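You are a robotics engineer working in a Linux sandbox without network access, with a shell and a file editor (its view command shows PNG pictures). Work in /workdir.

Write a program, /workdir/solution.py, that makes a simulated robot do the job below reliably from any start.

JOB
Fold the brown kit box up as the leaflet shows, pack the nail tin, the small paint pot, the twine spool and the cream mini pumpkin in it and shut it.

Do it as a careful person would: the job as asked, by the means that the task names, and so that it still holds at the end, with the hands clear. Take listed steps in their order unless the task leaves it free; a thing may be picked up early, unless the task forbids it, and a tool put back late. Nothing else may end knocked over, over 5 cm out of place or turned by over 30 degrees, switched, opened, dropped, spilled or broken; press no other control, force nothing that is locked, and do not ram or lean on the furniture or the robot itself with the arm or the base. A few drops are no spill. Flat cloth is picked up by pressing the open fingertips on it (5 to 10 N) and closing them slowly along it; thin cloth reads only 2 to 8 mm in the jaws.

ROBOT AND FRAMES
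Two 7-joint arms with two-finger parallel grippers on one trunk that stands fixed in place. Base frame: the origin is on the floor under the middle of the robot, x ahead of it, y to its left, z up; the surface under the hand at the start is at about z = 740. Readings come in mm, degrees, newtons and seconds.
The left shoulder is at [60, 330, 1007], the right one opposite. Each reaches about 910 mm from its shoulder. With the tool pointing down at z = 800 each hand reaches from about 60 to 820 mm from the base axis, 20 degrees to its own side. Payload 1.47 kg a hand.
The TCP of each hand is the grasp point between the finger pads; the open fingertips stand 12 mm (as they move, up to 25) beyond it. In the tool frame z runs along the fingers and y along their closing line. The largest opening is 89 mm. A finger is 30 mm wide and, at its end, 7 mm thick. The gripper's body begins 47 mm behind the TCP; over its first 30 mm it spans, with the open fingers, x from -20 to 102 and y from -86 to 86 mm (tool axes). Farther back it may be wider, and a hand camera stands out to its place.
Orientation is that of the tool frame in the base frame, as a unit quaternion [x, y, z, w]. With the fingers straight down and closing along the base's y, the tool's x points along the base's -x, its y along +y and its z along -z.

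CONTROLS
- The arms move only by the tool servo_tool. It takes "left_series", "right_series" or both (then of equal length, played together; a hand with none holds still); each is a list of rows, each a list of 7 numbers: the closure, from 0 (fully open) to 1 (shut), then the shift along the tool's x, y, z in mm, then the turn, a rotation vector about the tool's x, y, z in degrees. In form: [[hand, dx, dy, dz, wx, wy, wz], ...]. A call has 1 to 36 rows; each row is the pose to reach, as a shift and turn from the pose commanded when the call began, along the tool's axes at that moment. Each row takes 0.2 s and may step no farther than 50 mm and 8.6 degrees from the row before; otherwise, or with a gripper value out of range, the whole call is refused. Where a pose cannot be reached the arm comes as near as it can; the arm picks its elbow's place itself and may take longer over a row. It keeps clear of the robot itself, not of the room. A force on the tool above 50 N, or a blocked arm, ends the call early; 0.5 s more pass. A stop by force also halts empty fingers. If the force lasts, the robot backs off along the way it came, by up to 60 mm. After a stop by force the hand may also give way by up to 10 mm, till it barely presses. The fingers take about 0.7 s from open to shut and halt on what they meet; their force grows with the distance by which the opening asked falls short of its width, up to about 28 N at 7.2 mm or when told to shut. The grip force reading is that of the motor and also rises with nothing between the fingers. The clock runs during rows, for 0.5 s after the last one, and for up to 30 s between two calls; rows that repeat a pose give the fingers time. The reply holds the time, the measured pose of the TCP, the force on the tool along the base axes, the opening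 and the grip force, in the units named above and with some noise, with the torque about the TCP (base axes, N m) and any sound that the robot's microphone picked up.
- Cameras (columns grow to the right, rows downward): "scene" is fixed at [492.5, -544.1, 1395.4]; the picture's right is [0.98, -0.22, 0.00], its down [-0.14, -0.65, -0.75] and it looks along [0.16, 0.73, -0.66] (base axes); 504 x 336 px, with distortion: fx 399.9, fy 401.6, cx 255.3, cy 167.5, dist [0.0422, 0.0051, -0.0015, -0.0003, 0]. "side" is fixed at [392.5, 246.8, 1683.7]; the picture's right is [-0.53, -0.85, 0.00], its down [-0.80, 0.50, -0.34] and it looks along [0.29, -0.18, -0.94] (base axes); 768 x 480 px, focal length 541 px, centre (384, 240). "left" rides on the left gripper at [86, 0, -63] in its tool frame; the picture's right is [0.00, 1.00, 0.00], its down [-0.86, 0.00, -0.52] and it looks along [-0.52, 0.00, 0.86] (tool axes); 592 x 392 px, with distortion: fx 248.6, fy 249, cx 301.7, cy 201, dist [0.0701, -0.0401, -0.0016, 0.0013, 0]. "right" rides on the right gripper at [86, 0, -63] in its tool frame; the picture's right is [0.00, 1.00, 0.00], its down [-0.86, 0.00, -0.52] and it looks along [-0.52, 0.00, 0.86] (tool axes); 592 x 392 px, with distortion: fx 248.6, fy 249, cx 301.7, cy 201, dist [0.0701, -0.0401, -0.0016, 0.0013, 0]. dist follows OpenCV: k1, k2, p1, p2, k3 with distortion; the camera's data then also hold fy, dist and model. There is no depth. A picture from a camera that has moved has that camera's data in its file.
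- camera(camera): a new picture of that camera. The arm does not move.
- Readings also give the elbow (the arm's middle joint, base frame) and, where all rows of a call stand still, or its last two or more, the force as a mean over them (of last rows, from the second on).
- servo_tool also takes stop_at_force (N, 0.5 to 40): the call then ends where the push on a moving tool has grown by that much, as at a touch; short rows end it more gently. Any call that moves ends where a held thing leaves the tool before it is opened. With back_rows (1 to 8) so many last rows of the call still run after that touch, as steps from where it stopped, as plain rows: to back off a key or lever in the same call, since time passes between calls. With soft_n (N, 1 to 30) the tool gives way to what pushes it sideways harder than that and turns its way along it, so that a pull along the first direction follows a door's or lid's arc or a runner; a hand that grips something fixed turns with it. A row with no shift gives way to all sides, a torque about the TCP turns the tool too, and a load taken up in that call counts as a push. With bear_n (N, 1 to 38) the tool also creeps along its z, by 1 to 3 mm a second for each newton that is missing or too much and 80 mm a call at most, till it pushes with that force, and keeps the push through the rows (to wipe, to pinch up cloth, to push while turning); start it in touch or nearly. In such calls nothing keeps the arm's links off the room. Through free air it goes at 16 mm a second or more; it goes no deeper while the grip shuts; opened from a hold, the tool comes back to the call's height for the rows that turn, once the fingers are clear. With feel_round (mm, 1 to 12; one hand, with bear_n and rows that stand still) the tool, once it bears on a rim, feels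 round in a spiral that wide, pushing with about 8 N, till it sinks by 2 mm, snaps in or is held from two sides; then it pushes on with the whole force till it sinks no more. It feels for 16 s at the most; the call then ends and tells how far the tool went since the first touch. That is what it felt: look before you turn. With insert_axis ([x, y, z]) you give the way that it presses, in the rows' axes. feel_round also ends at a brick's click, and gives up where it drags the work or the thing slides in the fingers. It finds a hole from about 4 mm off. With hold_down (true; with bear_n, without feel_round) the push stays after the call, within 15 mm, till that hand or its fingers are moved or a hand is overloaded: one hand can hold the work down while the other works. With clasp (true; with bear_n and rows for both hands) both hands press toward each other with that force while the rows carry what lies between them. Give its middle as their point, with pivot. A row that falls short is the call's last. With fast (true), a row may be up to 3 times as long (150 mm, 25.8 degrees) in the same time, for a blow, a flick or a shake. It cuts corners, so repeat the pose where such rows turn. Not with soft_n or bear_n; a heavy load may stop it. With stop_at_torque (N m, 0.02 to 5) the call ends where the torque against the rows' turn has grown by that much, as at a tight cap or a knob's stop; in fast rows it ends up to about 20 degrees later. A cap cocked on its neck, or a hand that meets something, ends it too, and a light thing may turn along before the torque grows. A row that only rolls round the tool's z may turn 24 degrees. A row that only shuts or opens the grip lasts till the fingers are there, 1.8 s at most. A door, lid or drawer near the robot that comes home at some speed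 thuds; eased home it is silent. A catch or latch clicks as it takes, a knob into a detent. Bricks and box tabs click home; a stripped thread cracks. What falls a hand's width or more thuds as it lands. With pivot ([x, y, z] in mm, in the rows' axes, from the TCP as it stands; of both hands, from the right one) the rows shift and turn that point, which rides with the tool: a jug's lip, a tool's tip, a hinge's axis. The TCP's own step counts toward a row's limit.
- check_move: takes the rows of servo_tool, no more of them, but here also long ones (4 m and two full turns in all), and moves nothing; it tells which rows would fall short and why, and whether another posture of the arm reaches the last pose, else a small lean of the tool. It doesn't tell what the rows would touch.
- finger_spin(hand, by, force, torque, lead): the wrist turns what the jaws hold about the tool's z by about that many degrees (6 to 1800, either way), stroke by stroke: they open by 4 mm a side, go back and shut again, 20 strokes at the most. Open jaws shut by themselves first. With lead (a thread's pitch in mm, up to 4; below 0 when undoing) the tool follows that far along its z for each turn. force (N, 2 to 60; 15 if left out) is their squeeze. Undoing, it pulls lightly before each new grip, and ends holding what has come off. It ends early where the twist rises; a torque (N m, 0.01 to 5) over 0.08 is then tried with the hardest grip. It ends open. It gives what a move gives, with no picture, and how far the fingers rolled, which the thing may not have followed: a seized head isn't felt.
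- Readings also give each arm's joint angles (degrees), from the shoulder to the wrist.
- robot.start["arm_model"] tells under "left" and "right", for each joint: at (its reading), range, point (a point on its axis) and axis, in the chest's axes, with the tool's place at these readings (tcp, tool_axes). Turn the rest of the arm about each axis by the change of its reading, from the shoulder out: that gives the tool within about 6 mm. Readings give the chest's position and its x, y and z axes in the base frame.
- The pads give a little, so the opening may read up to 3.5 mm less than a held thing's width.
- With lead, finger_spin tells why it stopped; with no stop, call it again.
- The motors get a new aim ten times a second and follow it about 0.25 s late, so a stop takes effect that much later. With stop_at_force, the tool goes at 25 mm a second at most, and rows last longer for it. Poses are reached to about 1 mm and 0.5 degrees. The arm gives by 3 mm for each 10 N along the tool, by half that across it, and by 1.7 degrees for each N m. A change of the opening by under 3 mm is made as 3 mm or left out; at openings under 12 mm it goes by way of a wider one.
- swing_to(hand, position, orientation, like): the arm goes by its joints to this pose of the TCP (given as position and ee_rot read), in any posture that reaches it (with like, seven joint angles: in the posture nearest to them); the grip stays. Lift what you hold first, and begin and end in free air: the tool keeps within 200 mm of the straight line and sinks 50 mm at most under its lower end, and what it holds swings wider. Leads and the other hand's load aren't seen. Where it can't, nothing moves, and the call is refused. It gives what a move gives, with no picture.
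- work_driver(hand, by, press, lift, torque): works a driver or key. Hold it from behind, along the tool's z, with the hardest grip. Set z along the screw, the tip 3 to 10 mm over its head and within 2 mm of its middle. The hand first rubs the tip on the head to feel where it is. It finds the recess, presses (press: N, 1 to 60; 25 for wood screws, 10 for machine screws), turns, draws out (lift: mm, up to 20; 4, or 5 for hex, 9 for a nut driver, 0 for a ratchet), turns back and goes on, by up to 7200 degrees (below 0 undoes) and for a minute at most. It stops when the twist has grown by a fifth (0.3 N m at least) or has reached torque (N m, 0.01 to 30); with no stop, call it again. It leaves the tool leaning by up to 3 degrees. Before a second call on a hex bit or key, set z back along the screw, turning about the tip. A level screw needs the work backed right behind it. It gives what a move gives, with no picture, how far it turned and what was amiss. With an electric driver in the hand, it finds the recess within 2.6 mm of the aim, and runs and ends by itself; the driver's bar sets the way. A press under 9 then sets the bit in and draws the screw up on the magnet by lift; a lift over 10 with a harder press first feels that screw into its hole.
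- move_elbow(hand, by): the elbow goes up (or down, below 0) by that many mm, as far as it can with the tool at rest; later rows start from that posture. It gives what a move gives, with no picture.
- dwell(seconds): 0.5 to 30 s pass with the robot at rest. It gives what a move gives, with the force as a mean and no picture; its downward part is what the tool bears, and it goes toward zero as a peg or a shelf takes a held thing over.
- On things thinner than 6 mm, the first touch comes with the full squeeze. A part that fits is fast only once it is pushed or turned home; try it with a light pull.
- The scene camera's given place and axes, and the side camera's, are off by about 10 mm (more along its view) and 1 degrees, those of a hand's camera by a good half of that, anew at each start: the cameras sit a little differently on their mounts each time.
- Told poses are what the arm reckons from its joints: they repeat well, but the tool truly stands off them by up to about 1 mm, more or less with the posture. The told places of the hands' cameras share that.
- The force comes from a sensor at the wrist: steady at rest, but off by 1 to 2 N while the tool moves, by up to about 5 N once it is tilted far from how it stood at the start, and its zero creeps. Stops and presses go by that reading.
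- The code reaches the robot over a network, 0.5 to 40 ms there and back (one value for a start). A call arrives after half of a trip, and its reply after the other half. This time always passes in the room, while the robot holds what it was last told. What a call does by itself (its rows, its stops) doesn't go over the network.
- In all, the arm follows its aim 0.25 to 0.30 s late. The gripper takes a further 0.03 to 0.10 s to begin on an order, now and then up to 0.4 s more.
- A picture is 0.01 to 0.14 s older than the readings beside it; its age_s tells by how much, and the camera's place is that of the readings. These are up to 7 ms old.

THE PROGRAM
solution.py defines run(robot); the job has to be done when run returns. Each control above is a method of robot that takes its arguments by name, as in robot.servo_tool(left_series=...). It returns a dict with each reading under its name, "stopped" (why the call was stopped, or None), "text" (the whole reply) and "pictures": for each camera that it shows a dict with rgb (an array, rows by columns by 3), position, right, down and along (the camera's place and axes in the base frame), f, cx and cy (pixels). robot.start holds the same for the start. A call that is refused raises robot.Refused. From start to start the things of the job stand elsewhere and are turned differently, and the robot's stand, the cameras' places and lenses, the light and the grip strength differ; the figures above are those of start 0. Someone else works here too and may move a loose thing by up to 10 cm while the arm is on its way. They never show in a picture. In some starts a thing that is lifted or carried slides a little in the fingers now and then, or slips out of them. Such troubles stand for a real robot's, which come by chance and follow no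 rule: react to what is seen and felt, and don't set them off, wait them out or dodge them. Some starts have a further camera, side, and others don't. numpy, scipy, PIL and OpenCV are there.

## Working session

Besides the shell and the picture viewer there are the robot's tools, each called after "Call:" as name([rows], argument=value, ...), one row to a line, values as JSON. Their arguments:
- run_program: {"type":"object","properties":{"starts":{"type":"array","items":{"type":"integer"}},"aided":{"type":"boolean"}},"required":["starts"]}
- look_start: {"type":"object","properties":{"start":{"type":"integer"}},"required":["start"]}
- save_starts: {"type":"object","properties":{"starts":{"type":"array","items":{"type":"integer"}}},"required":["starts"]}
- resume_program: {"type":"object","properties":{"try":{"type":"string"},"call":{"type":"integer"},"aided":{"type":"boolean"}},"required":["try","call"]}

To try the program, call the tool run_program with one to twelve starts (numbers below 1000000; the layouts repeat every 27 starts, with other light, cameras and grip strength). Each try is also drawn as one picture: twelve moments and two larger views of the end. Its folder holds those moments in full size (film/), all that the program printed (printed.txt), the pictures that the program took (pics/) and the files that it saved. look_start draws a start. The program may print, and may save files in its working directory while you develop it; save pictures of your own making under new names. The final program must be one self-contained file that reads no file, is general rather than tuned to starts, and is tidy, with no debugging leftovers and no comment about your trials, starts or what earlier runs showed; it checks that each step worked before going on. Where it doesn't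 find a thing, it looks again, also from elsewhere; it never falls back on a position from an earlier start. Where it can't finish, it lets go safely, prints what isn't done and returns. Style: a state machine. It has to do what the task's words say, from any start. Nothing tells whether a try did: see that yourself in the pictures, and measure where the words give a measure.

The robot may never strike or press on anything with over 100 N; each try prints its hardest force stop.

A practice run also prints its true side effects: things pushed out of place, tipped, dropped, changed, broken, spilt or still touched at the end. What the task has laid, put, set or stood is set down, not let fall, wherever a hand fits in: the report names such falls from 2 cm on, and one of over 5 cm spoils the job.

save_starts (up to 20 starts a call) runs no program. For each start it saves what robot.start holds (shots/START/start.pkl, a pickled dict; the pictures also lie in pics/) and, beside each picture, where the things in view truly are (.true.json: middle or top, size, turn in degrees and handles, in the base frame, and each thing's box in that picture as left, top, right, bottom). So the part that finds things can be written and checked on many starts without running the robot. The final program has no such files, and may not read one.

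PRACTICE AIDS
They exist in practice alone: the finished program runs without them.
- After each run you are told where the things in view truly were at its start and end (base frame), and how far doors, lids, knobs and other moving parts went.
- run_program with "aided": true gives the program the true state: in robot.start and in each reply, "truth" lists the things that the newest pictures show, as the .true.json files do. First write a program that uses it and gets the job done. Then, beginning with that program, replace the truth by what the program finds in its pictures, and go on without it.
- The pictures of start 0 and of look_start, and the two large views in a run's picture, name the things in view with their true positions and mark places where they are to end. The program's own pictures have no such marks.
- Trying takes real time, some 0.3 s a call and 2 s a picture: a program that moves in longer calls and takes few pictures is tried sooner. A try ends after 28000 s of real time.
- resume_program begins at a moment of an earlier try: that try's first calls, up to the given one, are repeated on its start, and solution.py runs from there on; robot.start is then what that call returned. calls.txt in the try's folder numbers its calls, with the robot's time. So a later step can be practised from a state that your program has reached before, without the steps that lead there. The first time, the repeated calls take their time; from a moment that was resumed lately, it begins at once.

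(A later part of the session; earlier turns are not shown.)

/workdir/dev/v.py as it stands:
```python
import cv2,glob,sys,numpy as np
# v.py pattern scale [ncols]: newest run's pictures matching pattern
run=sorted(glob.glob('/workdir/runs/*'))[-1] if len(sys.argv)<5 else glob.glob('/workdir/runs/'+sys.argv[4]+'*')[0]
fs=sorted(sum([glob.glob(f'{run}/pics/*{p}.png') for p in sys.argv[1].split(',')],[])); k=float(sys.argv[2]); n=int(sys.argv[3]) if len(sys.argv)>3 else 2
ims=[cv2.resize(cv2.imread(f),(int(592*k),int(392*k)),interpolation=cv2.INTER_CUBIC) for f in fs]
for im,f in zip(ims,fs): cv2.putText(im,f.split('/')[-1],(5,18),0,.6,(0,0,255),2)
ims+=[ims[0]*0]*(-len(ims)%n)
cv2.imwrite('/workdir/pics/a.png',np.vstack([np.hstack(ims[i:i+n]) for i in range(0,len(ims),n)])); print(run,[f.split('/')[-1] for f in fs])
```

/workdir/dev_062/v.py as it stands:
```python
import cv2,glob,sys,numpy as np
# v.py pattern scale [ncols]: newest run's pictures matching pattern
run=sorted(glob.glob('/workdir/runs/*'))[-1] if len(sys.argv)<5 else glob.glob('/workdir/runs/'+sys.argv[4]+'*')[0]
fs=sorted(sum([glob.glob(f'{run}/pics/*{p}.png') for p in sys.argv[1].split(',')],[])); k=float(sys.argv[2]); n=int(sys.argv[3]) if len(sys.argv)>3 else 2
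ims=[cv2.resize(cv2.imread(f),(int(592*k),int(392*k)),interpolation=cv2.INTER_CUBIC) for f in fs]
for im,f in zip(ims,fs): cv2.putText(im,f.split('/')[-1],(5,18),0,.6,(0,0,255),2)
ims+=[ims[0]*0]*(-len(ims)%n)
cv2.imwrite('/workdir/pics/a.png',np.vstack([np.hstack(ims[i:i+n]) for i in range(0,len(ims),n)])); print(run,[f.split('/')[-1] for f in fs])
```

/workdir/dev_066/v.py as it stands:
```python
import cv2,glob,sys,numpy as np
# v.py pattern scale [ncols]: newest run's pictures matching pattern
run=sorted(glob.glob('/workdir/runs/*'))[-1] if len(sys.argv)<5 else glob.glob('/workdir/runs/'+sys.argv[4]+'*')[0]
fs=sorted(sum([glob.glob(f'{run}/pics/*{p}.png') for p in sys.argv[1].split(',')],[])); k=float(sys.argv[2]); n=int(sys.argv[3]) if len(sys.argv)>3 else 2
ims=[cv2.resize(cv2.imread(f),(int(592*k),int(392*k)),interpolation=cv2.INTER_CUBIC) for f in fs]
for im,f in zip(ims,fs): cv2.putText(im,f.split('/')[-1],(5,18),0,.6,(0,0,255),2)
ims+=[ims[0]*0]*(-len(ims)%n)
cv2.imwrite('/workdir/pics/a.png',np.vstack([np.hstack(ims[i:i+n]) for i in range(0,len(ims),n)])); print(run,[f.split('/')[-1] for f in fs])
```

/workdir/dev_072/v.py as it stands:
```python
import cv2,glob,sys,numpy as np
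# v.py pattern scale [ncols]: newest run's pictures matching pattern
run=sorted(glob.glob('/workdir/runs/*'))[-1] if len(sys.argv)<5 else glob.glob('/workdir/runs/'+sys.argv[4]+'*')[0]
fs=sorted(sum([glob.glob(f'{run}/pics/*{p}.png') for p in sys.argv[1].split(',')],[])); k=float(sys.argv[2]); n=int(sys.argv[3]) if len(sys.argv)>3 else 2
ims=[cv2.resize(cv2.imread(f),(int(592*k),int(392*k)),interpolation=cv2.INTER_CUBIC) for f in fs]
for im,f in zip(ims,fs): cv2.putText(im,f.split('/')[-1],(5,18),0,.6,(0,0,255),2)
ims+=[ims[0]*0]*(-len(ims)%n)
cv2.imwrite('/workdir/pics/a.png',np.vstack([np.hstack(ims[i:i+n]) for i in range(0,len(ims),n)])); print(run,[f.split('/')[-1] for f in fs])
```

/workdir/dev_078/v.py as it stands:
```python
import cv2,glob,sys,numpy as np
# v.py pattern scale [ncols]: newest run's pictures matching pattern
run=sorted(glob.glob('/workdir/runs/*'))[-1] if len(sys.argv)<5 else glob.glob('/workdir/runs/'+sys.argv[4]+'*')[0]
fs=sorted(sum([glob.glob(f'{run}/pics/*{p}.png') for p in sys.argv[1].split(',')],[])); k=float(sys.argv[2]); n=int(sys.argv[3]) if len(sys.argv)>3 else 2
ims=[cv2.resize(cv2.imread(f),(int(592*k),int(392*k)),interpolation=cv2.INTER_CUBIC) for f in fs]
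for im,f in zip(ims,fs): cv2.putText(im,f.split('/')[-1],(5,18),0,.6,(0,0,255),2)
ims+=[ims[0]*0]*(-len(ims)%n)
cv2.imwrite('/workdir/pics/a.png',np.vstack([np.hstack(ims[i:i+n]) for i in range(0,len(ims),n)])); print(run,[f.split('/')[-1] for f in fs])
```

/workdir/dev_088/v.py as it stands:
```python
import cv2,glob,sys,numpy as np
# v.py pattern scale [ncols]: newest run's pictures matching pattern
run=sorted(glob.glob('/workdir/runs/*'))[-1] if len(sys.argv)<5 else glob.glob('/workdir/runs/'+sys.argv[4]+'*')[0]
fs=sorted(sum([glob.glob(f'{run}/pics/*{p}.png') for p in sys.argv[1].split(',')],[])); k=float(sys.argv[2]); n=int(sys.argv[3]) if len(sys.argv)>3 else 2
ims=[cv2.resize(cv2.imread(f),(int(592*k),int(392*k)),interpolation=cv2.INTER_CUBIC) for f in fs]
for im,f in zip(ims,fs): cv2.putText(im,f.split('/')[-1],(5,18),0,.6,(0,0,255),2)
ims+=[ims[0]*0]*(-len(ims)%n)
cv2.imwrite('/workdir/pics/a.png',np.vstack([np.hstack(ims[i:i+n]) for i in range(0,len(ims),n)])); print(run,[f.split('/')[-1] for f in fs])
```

View /workdir/runs/088_start120/film.png

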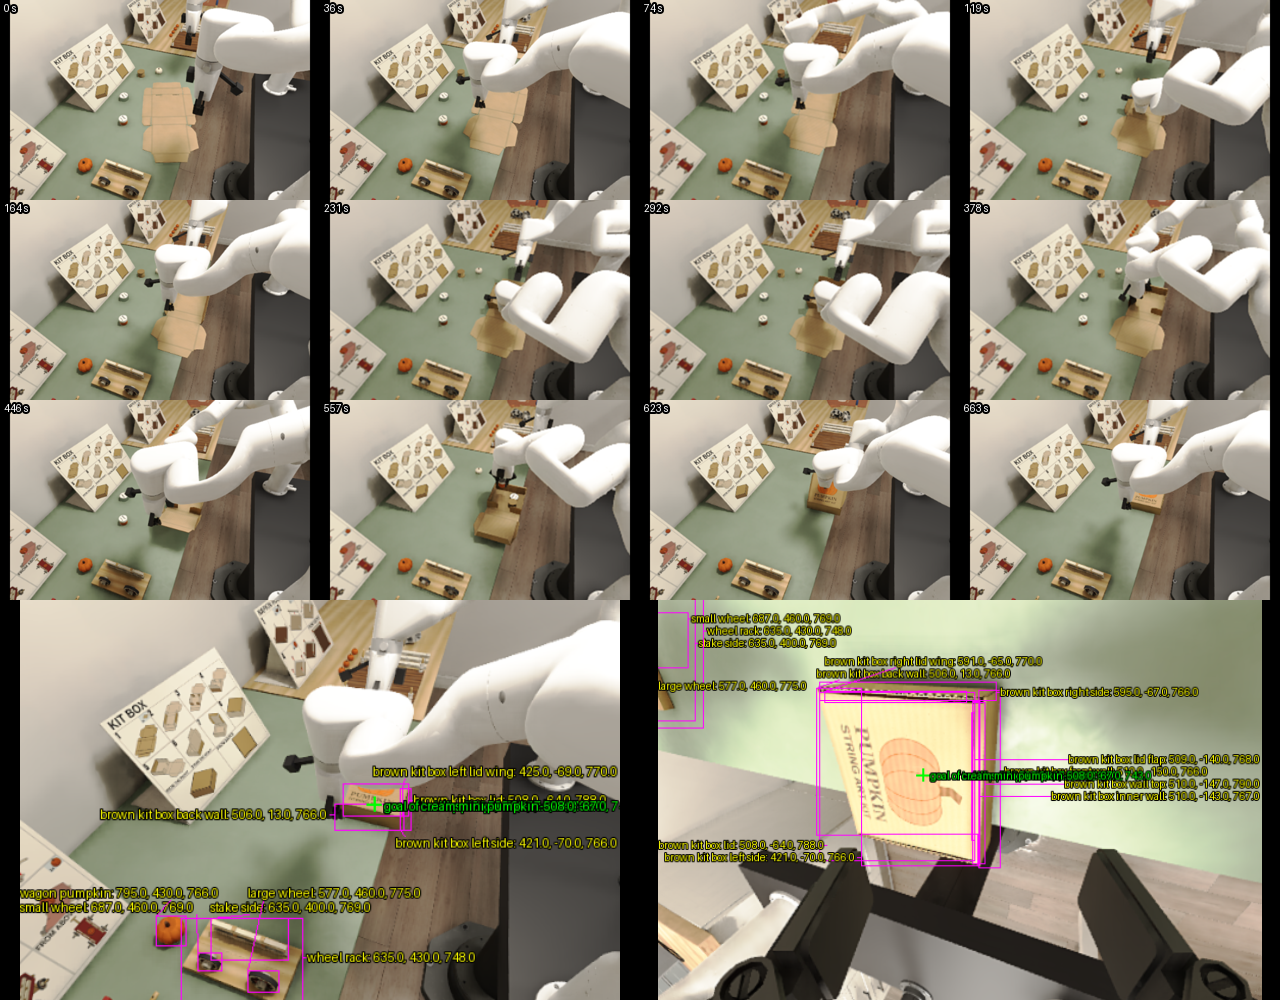

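```bash
cd /workdir; sed -n 1130,1712p solution.py
```

```text
        away = self.box.pose(-40 * U + 35 * V + 125 * Z, leaning(U + V, 15), U + V)
        near = self.box.pose(-60 * U - 12 * V + 100 * Z, leaning(V - U, 25), U + V)
        top = self.box.pose(-40 * U - 82 * V + 59 * Z, leaning(V - U, 45), U + V)
        self.travel(presser, away, swing=True)
        arms.move(presser, near, top.shifted(15 * Z))
        self.press({presser: top}, 24)
        arms.jaws(hand, 22)
        for _ in range(6):
            if arms.clicks >= 2:
                break
            arms.jaws(hand, 0)
            arms.jaws(hand, 22)
        self.rise(presser, height=85)
        arms.move(presser, near, away)
        require(arms.clicks >= 2, "the tabs did not click home")

    def inner_wall(self):
        """Rolls the inner wall over the front ears and locks it."""
        arms, hand = self.arms, self.front_hand
        if self.angles["near back ear"] < 80:
            self.refold_back_ears()
        self.hold_sides()
        rolled = self.stand_wall_up()
        self.angles.update({"front wall": 52, "wall top": 35, "inner wall": 66})
        try:
            arms.move(hand, *[self.roll_pose(roll) for roll in steps(rolled, 180, 4)])
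            arms.jaws(hand, 0)
            require(6 < arms.width(hand) < 14, "the inner wall did not roll in")
            arms.ease()
            self.press_tabs_home()
        except Trouble:
            arms.jaws(hand, OPEN)  # the wall springs open and would cling to the fingers
            raise
        self.angles.update({"near side": 89, "far side": 89, "front wall": 90, "wall top": 83, "inner wall": 97})
        self.look()
        return "back_wall"

    # ------------------------------------------------------------ back wall and lid

    def wall_grip(self, frame, width=0.0):
        return frame.pose(10 * U - 78.3 * V + 20 * Z, leaning(U, 22), U, width)

    def hold_front(self):
        """Takes hold of the finished front wall, unless the hand has it already."""
        arms, hand, grip = self.arms, self.front_hand, self.wall_grip(self.box, 30)
        if arms.aim[hand].width > 0:
            arms.move(hand, grip.back(70), grip)
            self.pinch(hand, grip, "front wall")

    def slide_box(self):
        """Takes the box by its front wall to where it stands square and well on the table."""
        self.hold_front()
        goal = self.work_place(max(55, PACKING_X - self.eyes.edge.origin[0]))
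        self.arms.move(self.front_hand, self.wall_grip(goal).shifted(Z), pace=12)
        self.box = goal

    def look_at_lid(self):
        self.rise(self.lid_hand, height=150)
        self.travel(self.lid_hand, self.box.pose(40 * U + 300 * V + 230 * Z, leaning(V, 20), U, OPEN))
        return self.look("back wall", back_off=False)

    def behind(self, hinge, out, length, angle, lean, camera, bite=13.0):
        """The pose in which the shut fingers bear a panel from behind: on its edge at first, later on its face."""
        along, face = out * cosd(angle) + Z * sind(angle), out * sind(angle) - Z * cosd(angle)
        edge = hinge + length * along + CARD / 2 * face
        axis, back = leaning(out, lean), Z * sind(lean) - out * cosd(lean)
        if angle < 90 - lean:
            point = edge + bite * axis - FINGER * back
        else:
            point = edge - bite * along + FINGER * abs(back @ face) * face
        return self.box.pose(point, axis, camera)

    def tuck_ear(self, sign, fold=160):
        """Sweeps a back ear well past its place with the back of the shut fingers, so that it stays inside."""
        arms, hand = self.arms, self.lid_hand

        def behind(angle, gap=0.0):
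            along, face = V * cosd(angle) - sign * U * sind(angle), V * sind(angle) + sign * U * cosd(angle)
            point = sign * SIDE_HINGE * U + EAR_HINGE * V + 24 * Z + 30 * along + (9 + gap) * face
            return self.box.pose(point, -Z, -sign * along, 0)

        first = behind(70, 14)
        self.travel(hand, first.shifted(65 * Z))
        arms.move(hand, first, *[behind(angle) for angle in steps(70, fold, 7)])
        arms.wait(2)
        arms.move(hand, behind(fold - 25), behind(fold - 50).shifted(25 * Z), behind(fold - 60).shifted(65 * Z))
        self.angles[SIDES[sign] + " back ear"] = 95

    def back_wall(self):
        """Creases the back wall by lifting the lid's overhanging wing."""
        arms, hand = self.arms, self.lid_hand

        def behind(angle):
            pose = self.under_edge(END_HINGE * V - 98 * U, V, 194, angle, 40, U, 0, np.interp(angle, [0, 60], [15, 28]))
            return pose.shifted(self.box.axes @ (7 * (V * cosd(40) - Z * sind(40))))

        self.hold_front()
        for sign in SIDES:
            self.tuck_ear(sign)
        below = behind(0).shifted(-6 * Z)
        above = below.back(60)
        self.travel(hand, above.shifted(80 * Z))
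        arms.move(hand, above, below)
        arms.move(hand, *[behind(angle) for angle in steps(0, 102, 6)])
        arms.move(hand, *[behind(angle) for angle in steps(102, 25, 9)])
        arms.move(hand, behind(25).back(70))
        self.angles["back wall"] = 33
        self.look_at_lid()
        self.check(20, "back wall")
        return "slide_in"

    def slide_in(self):
        self.slide_box()
        self.look_at_lid()
        require(self.box.origin[0] > PACKING_X - 25, "the box does not follow the fingers")
        return "wings"

    def lid_axes(self, back, lid=0.0):
        """The lid's hinge, the direction along the lid and that of its inner face."""
        hinge = END_HINGE * V + Z * CARD / 2 + WALL * (V * cosd(back) + Z * sind(back))
        return hinge, V * cosd(back + lid) + Z * sind(back + lid), Z * cosd(back + lid) - V * sind(back + lid)

    def fold_lid_part(self, part):
        """Takes the near wing (-1), the far wing (1) or the flap (0) between the fingers and turns it over."""
        arms, hand, back = self.arms, self.lid_hand, self.angles["back wall"]

        def on_part(back, angle, width):
            hinge, along, face = self.lid_axes(back)
            panel = (part * U if part else along) * cosd(angle) + face * sind(angle)
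            if part:
                return self.box.pose(hinge + 82 * part * U + 110 * along + 22 * panel, -panel * sind(30) - along * cosd(30), panel, width)
            return self.box.pose(hinge + 153 * along + 18 * panel, -panel, U, width)

        low, first, fold = (back, 25, 127) if part else (4, max(25, 56 - back), 140)
        astride = on_part(back, first, OPEN)
        self.travel(hand, astride.back(45).shifted(40 * Z), swing=not part)
        arms.move(hand, astride.back(45), astride, on_part(back, first, 45), on_part(back, first, 0))
        self.pinch(hand, on_part(back, first, 0), "wing" if part else "flap")
        arms.move(hand, *[on_part(back + min(1.5 * share, 1) * (low - back), first + (fold - first) * share, 0)
                          for share in steps(0, 1, 0.06)])
        arms.wait(3)
        released = on_part(back if part else 12, 0.6 * fold, 50)
        arms.move(hand, *[on_part(back if part else 8, angle, 0) for angle in steps(fold, 0.6 * fold, 7)],
                  released, released.back(50).shifted(20 * Z))

    def wings(self):
        self.hold_front()
        for sign, side in SIDES.items():
            if self.angles.get(side + " wing", 0) < 58:
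                self.fold_lid_part(sign)
                self.angles[side + " wing"] = 72
        views = self.look_at_lid()
        for side in SIDES.values():
            self.confirm(views, side + " wing", 0, 20, 40)
        return "flap"

    def flap(self):
        self.hold_front()
        self.fold_lid_part(0)
        self.arms.jaws(self.front_hand, 30)
        self.angles.update({"flap": 80, "back wall": 11, "lid": 0})
        self.confirm(self.look("back wall"), "flap", 0, 20, 40)
        return "find"

    # ------------------------------------------------------------ packing

    def looking_down(self, hand, x, y, height):
        """Takes the hand to where its camera looks straight down on this place."""
        self.rise(hand, height=160)
        self.travel(hand, Frame(min(x, 860) - 38, y, 0).pose(height * Z, leaning(-U, 28), U, OPEN))

    def find(self):
        """Finds the things that are not packed yet, after trouble from other places each time."""
        missing = [name for name in THINGS if name not in self.packed]
        views = [self.eyes.view(hand) for hand in HANDS]
        x, y = [(680, 180), (740, 270), (620, 300), (750, 130)][self.failures["find"] % 4]
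        for hand, sign in zip(HANDS, (1, -1)):
            self.looking_down(hand, x, sign * y, 235)
        views += [self.eyes.view(hand) for hand in HANDS]
        seen = find_things(views, missing, table_grid(CELL, 0, 390, 960, -440, 560), self.box, self.packed.values())
        self.things, self.fallen = {name: place for name, place in seen.items() if name not in self.astray}, {}
        for name in missing:
            if name in self.astray:
                self.find_astray(name, views)
        lost = [name for name in missing if name not in self.things]
        require(not lost or self.things and self.failures["find"] > 1, "the " + " and the ".join(lost) + " can't be seen")
        return "choose"

    def packings(self, views):
        """The ways in which the packed things may lie after a knock, likeliest first."""
        floor = self.box.to_base([(u, v, 0) for u in range(-66, 67, 3) for v in range(-57, 61, 3)])
        choices = [[Fall(0.35, place, CARD, 0, 0)]
                   + [fall._replace(score=fall.score + 0.05 * (np.linalg.norm(fall.place - place) < 12))
                      for fall in find_fallen(views, name, floor, [CARD], count=4)] for name, place in self.packed.items()]
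        possible = [falls for falls in product(*choices) if not any(clash(*pair) for pair in combinations(falls, 2))]
        return sorted(((sum(fall.score for fall in falls), falls) for falls in possible), key=lambda packing: -packing[0])

    def find_astray(self, name, views):
        """Finds how a thing lies that has left the fingers, by looking at its likeliest places from straight above."""
        last, packings, falls = self.astray[name], self.packings(views), []

        def packing_beside(fall):
            return next((packing for packing in packings if not any(clash(fall, other) for other in packing[1])), (0, ()))

        def credit(fall):
            displaced = packing_beside(fall)[0] - packings[0][0]
            return fall.score + displaced - np.interp(np.linalg.norm(fall.place - last), [100, 250], [0, 0.1])

        def merit(fall):
            return credit(fall) - 0.06 * self.misses(fall.place)

        grid = grid_about(last, 240 + 80 * min(self.failures["find"], 3))
        cells = likely_cells(views, name, grid, fold_up(self.box, self.angles))
        candidates = find_fallen(views, name, cells[apart(cells, self.things.values())], (3, 30, 48), count=6)
        for rough in sorted(candidates, key=merit, reverse=True)[:3]:
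            hand, cells = nearer_hand(rough.place), grid_about(rough.place, 12).reshape(-1, 3)
            self.park(HANDS[hand == "left"])
            self.looking_down(hand, *rough.place, 170)
            falls += find_fallen([*views, self.eyes.view(hand)], name, cells, range(0, 55, 3), (0, 30, 60, 90))
            if merit(falls[-1]) > 0.45:
                break
        best = max((fall for fall in falls if credit(fall) > 0.33), key=merit, default=None)
        if best:
            self.things[name], self.fallen[name] = best.place, best
            self.packed.update(zip(list(self.packed), (fall.place for fall in packing_beside(best)[1])))

    def misses(self, place):
        """How often the fingers have tried in vain to take something here."""
        return sum(np.linalg.norm(place - other) < 20 for other in self.missed)

    def others(self, name):
        return {other: place for other, place in {**self.things, **self.packed}.items() if other != name}

    def in_box(self, place):
        return bool(np.all(np.abs(self.box.from_base((*place, TABLE))[:2]) < END_HINGE))

    def level(self, name):
        """How high over the table a thing's foot is."""
        return max(CARD * self.in_box(self.things[name]), self.fallen[name].level - 4 if name in self.fallen else 0)

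    def tilt(self, name):
        return self.fallen[name].tilt if name in self.fallen else 0

    def obstacles(self, name):
        """Points on the tops of what stands about a thing: the box's walls and the other things."""
        card = self.card_points(self.box)
        tops = [Frame(*place, angle).to_base([(part * THINGS[other].radius, 0, CARD + THINGS[other].height) for part in (0.4, 1)])
                for other, place in self.others(name).items() for angle in range(0, 360, 15)]
        return np.concatenate([card[card[:, 2] > TABLE + 18], *tops])

    def grips(self, name, bearing):
        """The headings in which a hand may take a thing, each with the width between the fingers and how awkward it is."""
        radius, length, _ = THINGS[name]
        if self.tilt(name) > 45:
            return [(self.fallen[name].bearing + by, 2 * radius * abs(cosd(by)) + length * abs(sind(by)),
                     25 * abs(sind(2 * by)) + 10 * abs(sind(by))) for by in range(0, 360, 15)]
        headings = [bearing + offset for offset in range(-75, 76, 15)] + [self.box.heading + 90 * k for k in range(4)]
        return [(heading, 2 * radius, 0) for heading in headings]

    def settled(self, name):
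        """Whether a thing that left the fingers has come to rest on the box's bottom, where it may stay if need be."""
        return self.in_box(self.things[name]) and self.level(name) < 10

    def plan_grasp(self, name):
        """The best way to take a thing with the hand clear of the card and the other things, or None."""
        place, tops, plans = self.things[name], self.obstacles(name), []
        for hand, shoulder in SHOULDERS.items():
            away = place - shoulder
            for heading, across, awkward in self.grips(name, bearing_of(away)):
                tilt, offset = tilt_to_reach(away, heading), between(heading, bearing_of(away))
                tried = sum(old[:2] == (name, hand) and between(old.heading, heading) < 20 for old in self.grasps)
                cost = awkward + tilt + 0.1 * offset + 0.01 * np.linalg.norm(away) + 5 * tried ** 2
                for gap, aside, higher in product((12, 7, 4), (0, -7, 7), (0, 8)) if tilt < 45 and offset < 95 else ():
                    grasp = Grasp(name, hand, heading, tilt, across, gap, aside, higher)
                    room = hand_room(self.over_thing(0, grasp.wide, grasp), tops)
                    if grasp.wide < OPEN and room > 3 * self.settled(name):
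                        plans.append((cost + 4 * max(9 - room, 0) - 5 * gap + 2 * abs(aside) + 4 * higher, grasp))
        return min(plans)[1] if plans else None

    def over_thing(self, height, width, grasp=None):
        grasp = grasp or self.grasp
< truncated lines 282-305 >
...ey=lambda grasp: -grasp.tilt)
            self.steepest = ranked[0]
            self.grasps.append(max(ranked, key=lambda grasp: grasp.name in self.astray))
            return "pick"
        require(not self.things, "the fingers can't get at the " + " and the ".join(self.things))
        self.look("back wall")
        return "shut" if len(self.packed) == len(THINGS) else "find"

    def pick(self):
        arms, (name, hand), wide = self.arms, self.grasp[:2], self.grasp.wide
        self.park(HANDS[hand == "left"])
        self.travel(hand, self.over_thing(100, wide), swing=True)
        arms.move(hand, self.over_thing(50, wide))
        if name not in self.fallen:
            self.aim_at_thing()
            arms.move(hand, self.over_thing(45, wide))
            require(self.aim_at_thing() < 4, f"the {name} does not stand still")
        self.astray[name] = self.things[name]
        self.missed.append(self.things[name])
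        if arms.move(hand, self.over_thing(40, wide), self.over_thing(0, wide), pace=5, stop_at_force=4):
            short = arms.aim[hand].position[2] - self.over_thing(0, wide).position[2]
            require(short < (16 if name in self.fallen else 0), "the fingers came down on something")
            self.grasps[-1] = self.grasp._replace(higher=self.grasp.higher + short + 5)
            arms.move(hand, self.over_thing(0, wide))
        arms.jaws(hand, GRIP)
        self.check_hold()
        self.missed.pop()
        arms.carrying = hand
        arms.move(hand, self.over_thing(CARRY, GRIP), pace=10)
        self.check_hold()
        return "place"

    def topple(self):
        """A tin on its rim is too tall for the box: the shut fingers bear on its top and draw it over to where there is room."""
        arms, name = self.arms, "nail tin"
        place, tops, height = self.things[name], self.obstacles(name), 2 * THINGS[name].radius
        tin = max((Frame(*place, self.fallen[name].bearing + by) for by in (0, 180)),
                  key=lambda tin: distance_to(tops, tin.to_base(38 * U)))
        hand = nearer_hand(place)
        away = place - SHOULDERS[hand]
        tilt = max(tilt_to_reach(away, bearing_of(away)), 25)
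        top = Frame(*tin.to_base(5 * U)[:2], bearing_of(away)).pose(
            (self.level(name) + height) * Z + 15 * leaning(-U, tilt + 90), leaning(-U, tilt), U)
        self.park(HANDS[hand == "left"])
        self.travel(hand, top.shifted(60 * Z), swing=True)
        arms.move(hand, top.shifted(18 * Z))
        self.astray[name] = place
        self.missed.append(place)
        require(arms.move(hand, top.shifted(-8 * Z), pace=2, stop_at_force=3), f"the {name} is not under the fingers")
        lever = (height - 1.5) * Z - 10 * U
        arms.move(hand, *[arms.aim[hand].shifted(tin.axes @ (turn(V, angle) @ lever + 10 * U) - height * Z) for angle in steps(0, 42, 3)])
        self.look("back wall")
        return "find"

    def set_down(self, pose, early):
        """Lowers the held thing till it stands, at this pose or at most `early` mm above it, and lets it go."""
        arms, hand = self.arms, self.grasp.hand
        touched = arms.move(hand, pose.shifted(15 * Z), pace=5, stop_at_force=4)
        touched = touched or arms.move(hand, pose.shifted(-8 * Z), pace=3, stop_at_force=3)
        self.check_hold()
        if arms.aim[hand].position[2] > pose.position[2] + early:
            self.blocked.append(pose.position + pose.axes[:, 2] * fingertip(self.grasp.across))
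            raise Trouble(f"the {self.grasp.name} touches too early")
        arms.carrying = None
        arms.jaws(hand, arms.width(hand) + 10)
        self.rise(hand)

    def beside_box(self):
        """Where a thing from outside passes the lid's wing on its way in, the hand leaning toward its shoulder."""
        start = self.things[self.grasp.name]
        place = self.box.to_base((140, np.clip(self.box.from_base((*start, TABLE))[1], -100, 60), 0))[:2]
        passing = self.grasp.pose(Frame(*place, bearing_of(place - SHOULDERS[self.grasp.hand])), CARRY * Z, -U, GRIP)
        return [] if self.in_box(start) else [passing]

    def free_spot(self):
        """A free slot, or else the spot with the most room. The hand that tilts most gets the slots far from its own end."""
        grasp, out, tops = self.grasp, self.outward(self.grasp.hand), self.obstacles(self.grasp.name)

        def gap(spot):
            place = self.box.to_base(spot)
            return min([distance_to(tops, place) - THINGS[grasp.name].radius]
                       + [np.linalg.norm((place - other)[:2]) - 16 for other in self.blocked])

        free = [slot for slot in SLOTS if gap(slot) > 3]
        if free:
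            away = out if grasp.tilt >= self.steepest.tilt else -self.outward(self.steepest.hand)
            return min(free, key=lambda slot: slot @ away)
        return max(SPOTS, key=lambda spot: min(gap(spot), hand_room(grasp.pose(self.box, spot, out, grasp.across + 8), tops) + 4, 7)
                   + np.linalg.norm(spot) / 100)

    def place(self):
        arms, (name, hand), spot = self.arms, self.grasp[:2], self.free_spot()
        goal = self.grasp.pose(self.box, spot, self.outward(hand), GRIP)
        arms.move(hand, *self.beside_box(), goal.shifted((CARRY - CARD) * Z))
        self.check_hold()
        self.set_down(goal, 18)
        self.packed[name] = self.box.to_base(spot)[:2]
        del self.things[name]
        return "choose"

    # ------------------------------------------------------------ shutting

    def shut(self):
        """Goes on with the lid from where it stands, and first sets the box straight if it was knocked."""
        if self.angles["lid"] > 55:
            return "tuck_flap"
        if between(self.box.heading, self.eyes.edge.heading) > 6 or self.box.origin[0] < PACKING_X - 25:
            self.slide_box()
            self.arms.jaws(self.front_hand, 30)
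            self.look("back wall")
        return "raise_lid"

    def raise_lid(self):
        """Swings the lid up from behind, past upright, which stands the back wall up and creases the lid's hinge."""
        arms, hand, holder = self.arms, self.lid_hand, self.front_hand
        grip = self.box.pose(-SIDE_HINGE * U - 28 * V + 32 * Z, leaning(-V, 35), -V, 28)
        self.travel(holder, grip.shifted(80 * Z))
        arms.move(holder, grip.shifted(30 * Z), grip, pace=20)
        self.pinch(holder, grip, "near side")

        def raising(angle):
            return self.behind(END_HINGE * V + 1.5 * Z, V, 201, angle, 40, U, np.interp(angle, [10, 60], [13, 28]))

        def lowering(angle):
            return self.behind(END_HINGE * V + 49.5 * Z, V, 153, angle, 40, U, 28)

        below = raising(5.5)
        above = below.shifted(30 * V @ self.box.axes.T)
        self.travel(hand, above.shifted(130 * Z))
        arms.move(hand, above, below)
        arms.move(hand, *[raising(angle) for angle in steps(6, 98, 6)], *[lowering(angle) for angle in steps(103, 128, 4)])
        arms.wait(3)
        arms.jaws(holder, 28)
        arms.move(holder, grip.back(70))
        self.angles.update({"back wall": 91, "lid": 36})
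        self.confirm(self.views(), "back wall", 10, 35, 60)
        return "tuck_wings"

    def lid_rim(self, gape, part):
        """The crease of the near wing (-1), far wing (1) or flap (0): a point on it, the way out, the lid's normal."""
        along, face = Z * sind(gape) - V * cosd(gape), Z * cosd(gape) + V * sind(gape)
        hinge = END_HINGE * V + (WALL + CARD / 2) * Z
        return (hinge + 82 * part * U + 112 * along, part * U, face) if part else (hinge + 153 * along, along, face)

    def astride(self, gape, part, push):
        """One finger holds the lid at this gape, the other stands this far outside a wing's or the flap's crease."""
        rim, out, face = self.lid_rim(gape, part)
        lean, inset = (33, 46) if part else (28, 43)
        return self.box.pose(rim - inset * out + CARD / 2 * face, -face * cosd(lean) - out * sind(lean),
                             np.cross(U, face) if part else U, (inset + push) / cosd(lean), -out)

    def beside_wing(self, gape, push):
        rim, out, face = self.lid_rim(gape, 1)
        return self.box.pose(rim + (push + 14) * out - 25 * face, leaning(V, 42) * cosd(20) - U * sind(20), U)

    def tuck_wings(self):
        """Pushes both wings in from the sides and lowers the lid till they are inside the box."""
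        arms, far, near = self.arms, self.lid_hand, self.front_hand
        lift, outside = self.box.axes @ self.lid_rim(50, 1)[2], -self.box.axes[:, 0]
        first = self.astride(50, -1, 26)
        arms.move(near, arms.aim[near].shifted(110 * outside + 70 * Z), first.shifted(65 * lift + 75 * outside))
        arms.move(near, first.shifted(30 * lift + 12 * outside), first.shifted(12 * lift), first, pace=20)
        beside = self.beside_wing(50, 26)
        arms.move(far, arms.aim[far].shifted(20 * lift), beside.shifted(55 * lift), beside)
        stages = ([(50, push) for push in steps(22, -6, 4)] + [(gape, -6) for gape in steps(50, 21, 3)]
                  + [(21, push) for push in steps(-2, 14, 4)])
        arms.move_both({near: [self.astride(gape, -1, push) for gape, push in stages],
                        far: [self.beside_wing(gape, push) for gape, push in stages]}, pace=8)
        self.angles.update({"near wing": 88, "far wing": 88, "back wall": 90, "lid": 68})
        self.confirm(self.views(), "lid", 20, 36, 50)
        return "tuck_flap"

    def tuck_flap(self):
        """Backs the box with one hand; the other pushes the flap in behind the front wall and presses the lid down."""
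        arms, hand, fence = self.arms, self.front_hand, self.lid_hand
        behind = self.box.pose((END_HINGE + CARD / 2) * V + 24 * Z, leaning(V, 36), U, 84, V)
        arms.move(fence, arms.aim[fence].shifted(70 * Z), behind.shifted(self.box.axes @ (15 * V + 90 * Z)), behind.shifted(self.box.axes @ (12 * V + 15 * Z)))
        arms.move(fence, behind, pace=8)
        arms.move(hand, arms.aim[hand].shifted(75 * Z))
        first = self.astride(21, 0, 30)
        self.travel(hand, first.shifted(65 * Z))
        arms.move(hand, first.shifted(20 * Z), first, pace=12)
        arms.move(hand, *[self.astride(21, 0, push) for push in (*steps(26, -7, 4), -7)],
                  *[self.astride(gape, 0, -7) for gape in steps(21, 10, 2)])
        arms.move(hand, *[self.astride(10, 0, push) for push in steps(0, 34, 9)],
                  *[self.astride(gape, 0, 34) for gape in steps(10, -2, 2)])
        arms.wait(3)
        self.angles.update({"flap": 89, "lid": 90})
        views = self.look()
        self.confirm(views, "lid", 82, 74, 66)
        self.confirm(views, "flap", 50, 25, 0)
        return "done"

    # ------------------------------------------------------------ after trouble

    def put_back(self):
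        """Sets a thing that is still in the fingers down where it was taken from."""
        arms, (name, hand) = self.arms, self.grasp[:2]
        self.astray[name] = arms.aim[hand].position[:2]
        self.check_hold()
        lifted = arms.aim[hand].shifted(max(self.over_thing(CARRY, GRIP).height() - arms.aim[hand].height(), 0) * Z)
        arms.move(hand, lifted, *self.beside_box(), self.over_thing(CARRY, GRIP))
        self.astray[name] = self.things[name]
        self.set_down(self.over_thing(0, GRIP), CARRY)

    def withdraw(self, hand):
        arms = self.arms
        if arms.aim[hand].height() < CLEAR + 60:
            if arms.aim[hand].width < arms.width(hand) - 1:
                arms.jaws(hand, min(arms.width(hand) + 16, OPEN))
            self.rise(hand, height=arms.aim[hand].height() + 2 - self.pressed.get(hand, 0 * Z)[2])
            arms.move(hand, arms.aim[hand].back(50))

    def let_go(self):
        """Gets both hands clear, whatever they were doing."""
        arms = self.arms
        moves = [self.put_back] * bool(arms.carrying) + [arms.ease] * bool(arms.bearing)
        moves += [partial(self.withdraw, hand) for hand in HANDS] + [partial(self.rise, hand, height=160) for hand in HANDS]
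        for move in moves:
            with suppress(Trouble, self.robot.Refused):
                move()
            arms.carrying = None

    def recover(self):
        """Looks how the box lies now and goes back to where the interrupted step begins."""
        state = RESUME.get(self.interrupted, self.interrupted)
        if self.box:
            for hand in sorted(HANDS, key=lambda hand: -abs(self.arms.aim[hand].position[1] - SHOULDERS[hand][1])):
                self.travel(hand, self.looking_pose(hand).shifted(50 * self.failures["recover"] * Z))
            views = self.look(*STEPS[state][1:], back_off=False)
            if state == "shut":
                stands = [{**self.angles, "back wall": back, "lid": lid} for back, lid in LID_STANDS]
                self.angles = max(stands, key=partial(self.eyes.support, views, self.box))
        return state


STEPS = {  # state: what it does, and the creases that may stand anyhow when it has failed
    "survey": ("finding the box",),
    "lay_out": ("laying it out",),
    "near_side": ("folding up the first side", "near side"),
    "far_side": ("folding up the second side", "near side", "far side"),
    "ears": ("folding in the ears", "near side", "far side"),
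    "front_wall": ("folding up the front wall", "near side", "far side", "front wall"),
    "inner_wall": ("locking the inner wall", "near side", "far side", "front wall", "inner wall"),
    "back_wall": ("folding up the back wall", "back wall"),
    "slide_in": ("sliding the box in over the table", "back wall"),
    "wings": ("folding the lid's wings", "back wall", "near wing", "far wing"),
    "flap": ("folding the lid's flap", "back wall", "flap"),
    "find": ("packing", "back wall"),
    "shut": ("shutting the box", "back wall", "lid"),
}
RESUME = {**dict.fromkeys(("choose", "pick", "topple", "place"), "find"),
          **dict.fromkeys(("raise_lid", "tuck_wings", "tuck_flap"), "shut")}
TRIES = {"find": 7, "pick": 8, "topple": 4, "place": 7, "tuck_flap": 5}


def report(job):
    states = list(STEPS)
    undone = [STEPS[state][0] for state in states[states.index(RESUME.get(job.interrupted, job.interrupted)):]]
    unpacked = [name for name in THINGS if name not in job.packed]
    print("Not done: " + ", ".join(undone) + "." + (" Not in the box: " + ", ".join(unpacked) + ".") * bool(unpacked))


def run(robot):
    job, state = Job(robot), "survey"
    while state != "done":
        try:
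            state = getattr(job, state)()
        except (Trouble, robot.Refused) as trouble:
            print(f"Trouble in {state}: {trouble}")
            job.let_go()
            job.failures[state] += 1
            if state != "recover":
                job.interrupted = state
            if job.failures[state] >= TRIES.get(state, 3):
                report(job)
                return
            state = "recover"
    print("The box is folded, packed and shut.")
```

```bash
cd /workdir; ls runs/088_start120; awk 'NR>=95 && NR<=175' runs/088_start120/calls.txt | cut -c1-150; ls runs/088_start120/pics | grep png | sed -n 20,60p | tr '\n' ' '
```

```text
calls.txt
film
film.png
pics
printed.txt
solution.py
95 167.9 s servo_tool
96 169.1 s servo_tool
97 169.8 s servo_tool
98 172.8 s servo_tool
99 174.2 s servo_tool
100 175.7 s servo_tool
101 176.9 s servo_tool
102 180.3 s servo_tool
103 182.7 s servo_tool
104 186.2 s dwell
105 188.9 s servo_tool
106 190.1 s servo_tool
107 191.5 s servo_tool
108 194.4 s servo_tool
109 195.2 s servo_tool
110 196.8 s servo_tool
111 198.0 s servo_tool
112 201.4 s servo_tool
113 203.8 s servo_tool
114 207.3 s dwell
115 209.9 s servo_tool
116 211.5 s servo_tool
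117 212.8 s servo_tool
118 214.4 s servo_tool
119 215.8 s servo_tool
120 215.8 s camera
121 215.9 s camera
122 215.9 s camera
123 215.9 s camera
124 218.7 s servo_tool
125 220.5 s servo_tool
126 221.7 s servo_tool
127 222.5 s servo_tool
128 224.7 s servo_tool
129 227.0 s servo_tool
130 230.6 s servo_tool
131 233.2 s dwell
132 234.9 s servo_tool
133 235.9 s servo_tool
134 238.3 s servo_tool
135 240.5 s servo_tool
136 240.5 s camera
137 240.6 s camera
138 240.6 s camera
139 240.6 s camera
140 244.2 s servo_tool
141 245.8 s servo_tool
142 245.8 s camera
143 245.8 s camera
144 245.9 s camera
145 245.9 s camera
146 249.0 s servo_tool
147 250.8 s servo_tool
148 252.0 s servo_tool
149 252.8 s servo_tool
150 254.9 s servo_tool
151 257.4 s servo_tool
152 259.1 s servo_tool
153 262.3 s servo_tool
154 264.9 s dwell
155 266.6 s servo_tool
156 267.6 s servo_tool
157 270.0 s servo_tool
158 271.5 s servo_tool
159 271.5 s camera
160 271.6 s camera
161 271.6 s camera
162 271.6 s camera
163 274.3 s servo_tool
164 275.1 s servo_tool
165 275.1 s camera
166 275.2 s camera
167 275.2 s camera
168 275.2 s camera
169 278.4 s servo_tool
170 280.2 s servo_tool
171 281.4 s servo_tool
172 282.1 s servo_tool
173 283.6 s servo_tool
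174 286.0 s servo_tool
175 289.6 s servo_tool
075_side.png 112_left.png 113_right.png 114_scene.png 115_side.png 146_left.png 147_right.png 148_scene.png 149_side.png 163_left.png 164_right.png 165_scene.png 166_side.png 169_left.png 170_right.png 171_scene.png 172_side.png 187_left.png 188_right.png 189_scene.png 190_side.png 193_left.png 194_right.png 195_scene.png 196_side.png 210_left.png 211_right.png 212_scene.png 213_side.png 222_left.png 223_right.png 224_scene.png 225_side.png 247_left.png 248_right.png 249_scene.png 250_side.png 270_left.png 271_right.png 272_scene.png 273_side.png 
```

```bash
cd /workdir; python3 dev/v.py 163_left,164_right,166_side,187_left,188_right,190_side,210_left,211_right,213_side 0.8 3 088_start120
```

```text
/workdir/runs/088_start120 ['163_left.png', '164_right.png', '166_side.png', '187_left.png', '188_right.png', '190_side.png', '210_left.png', '211_right.png', '213_side.png']
```

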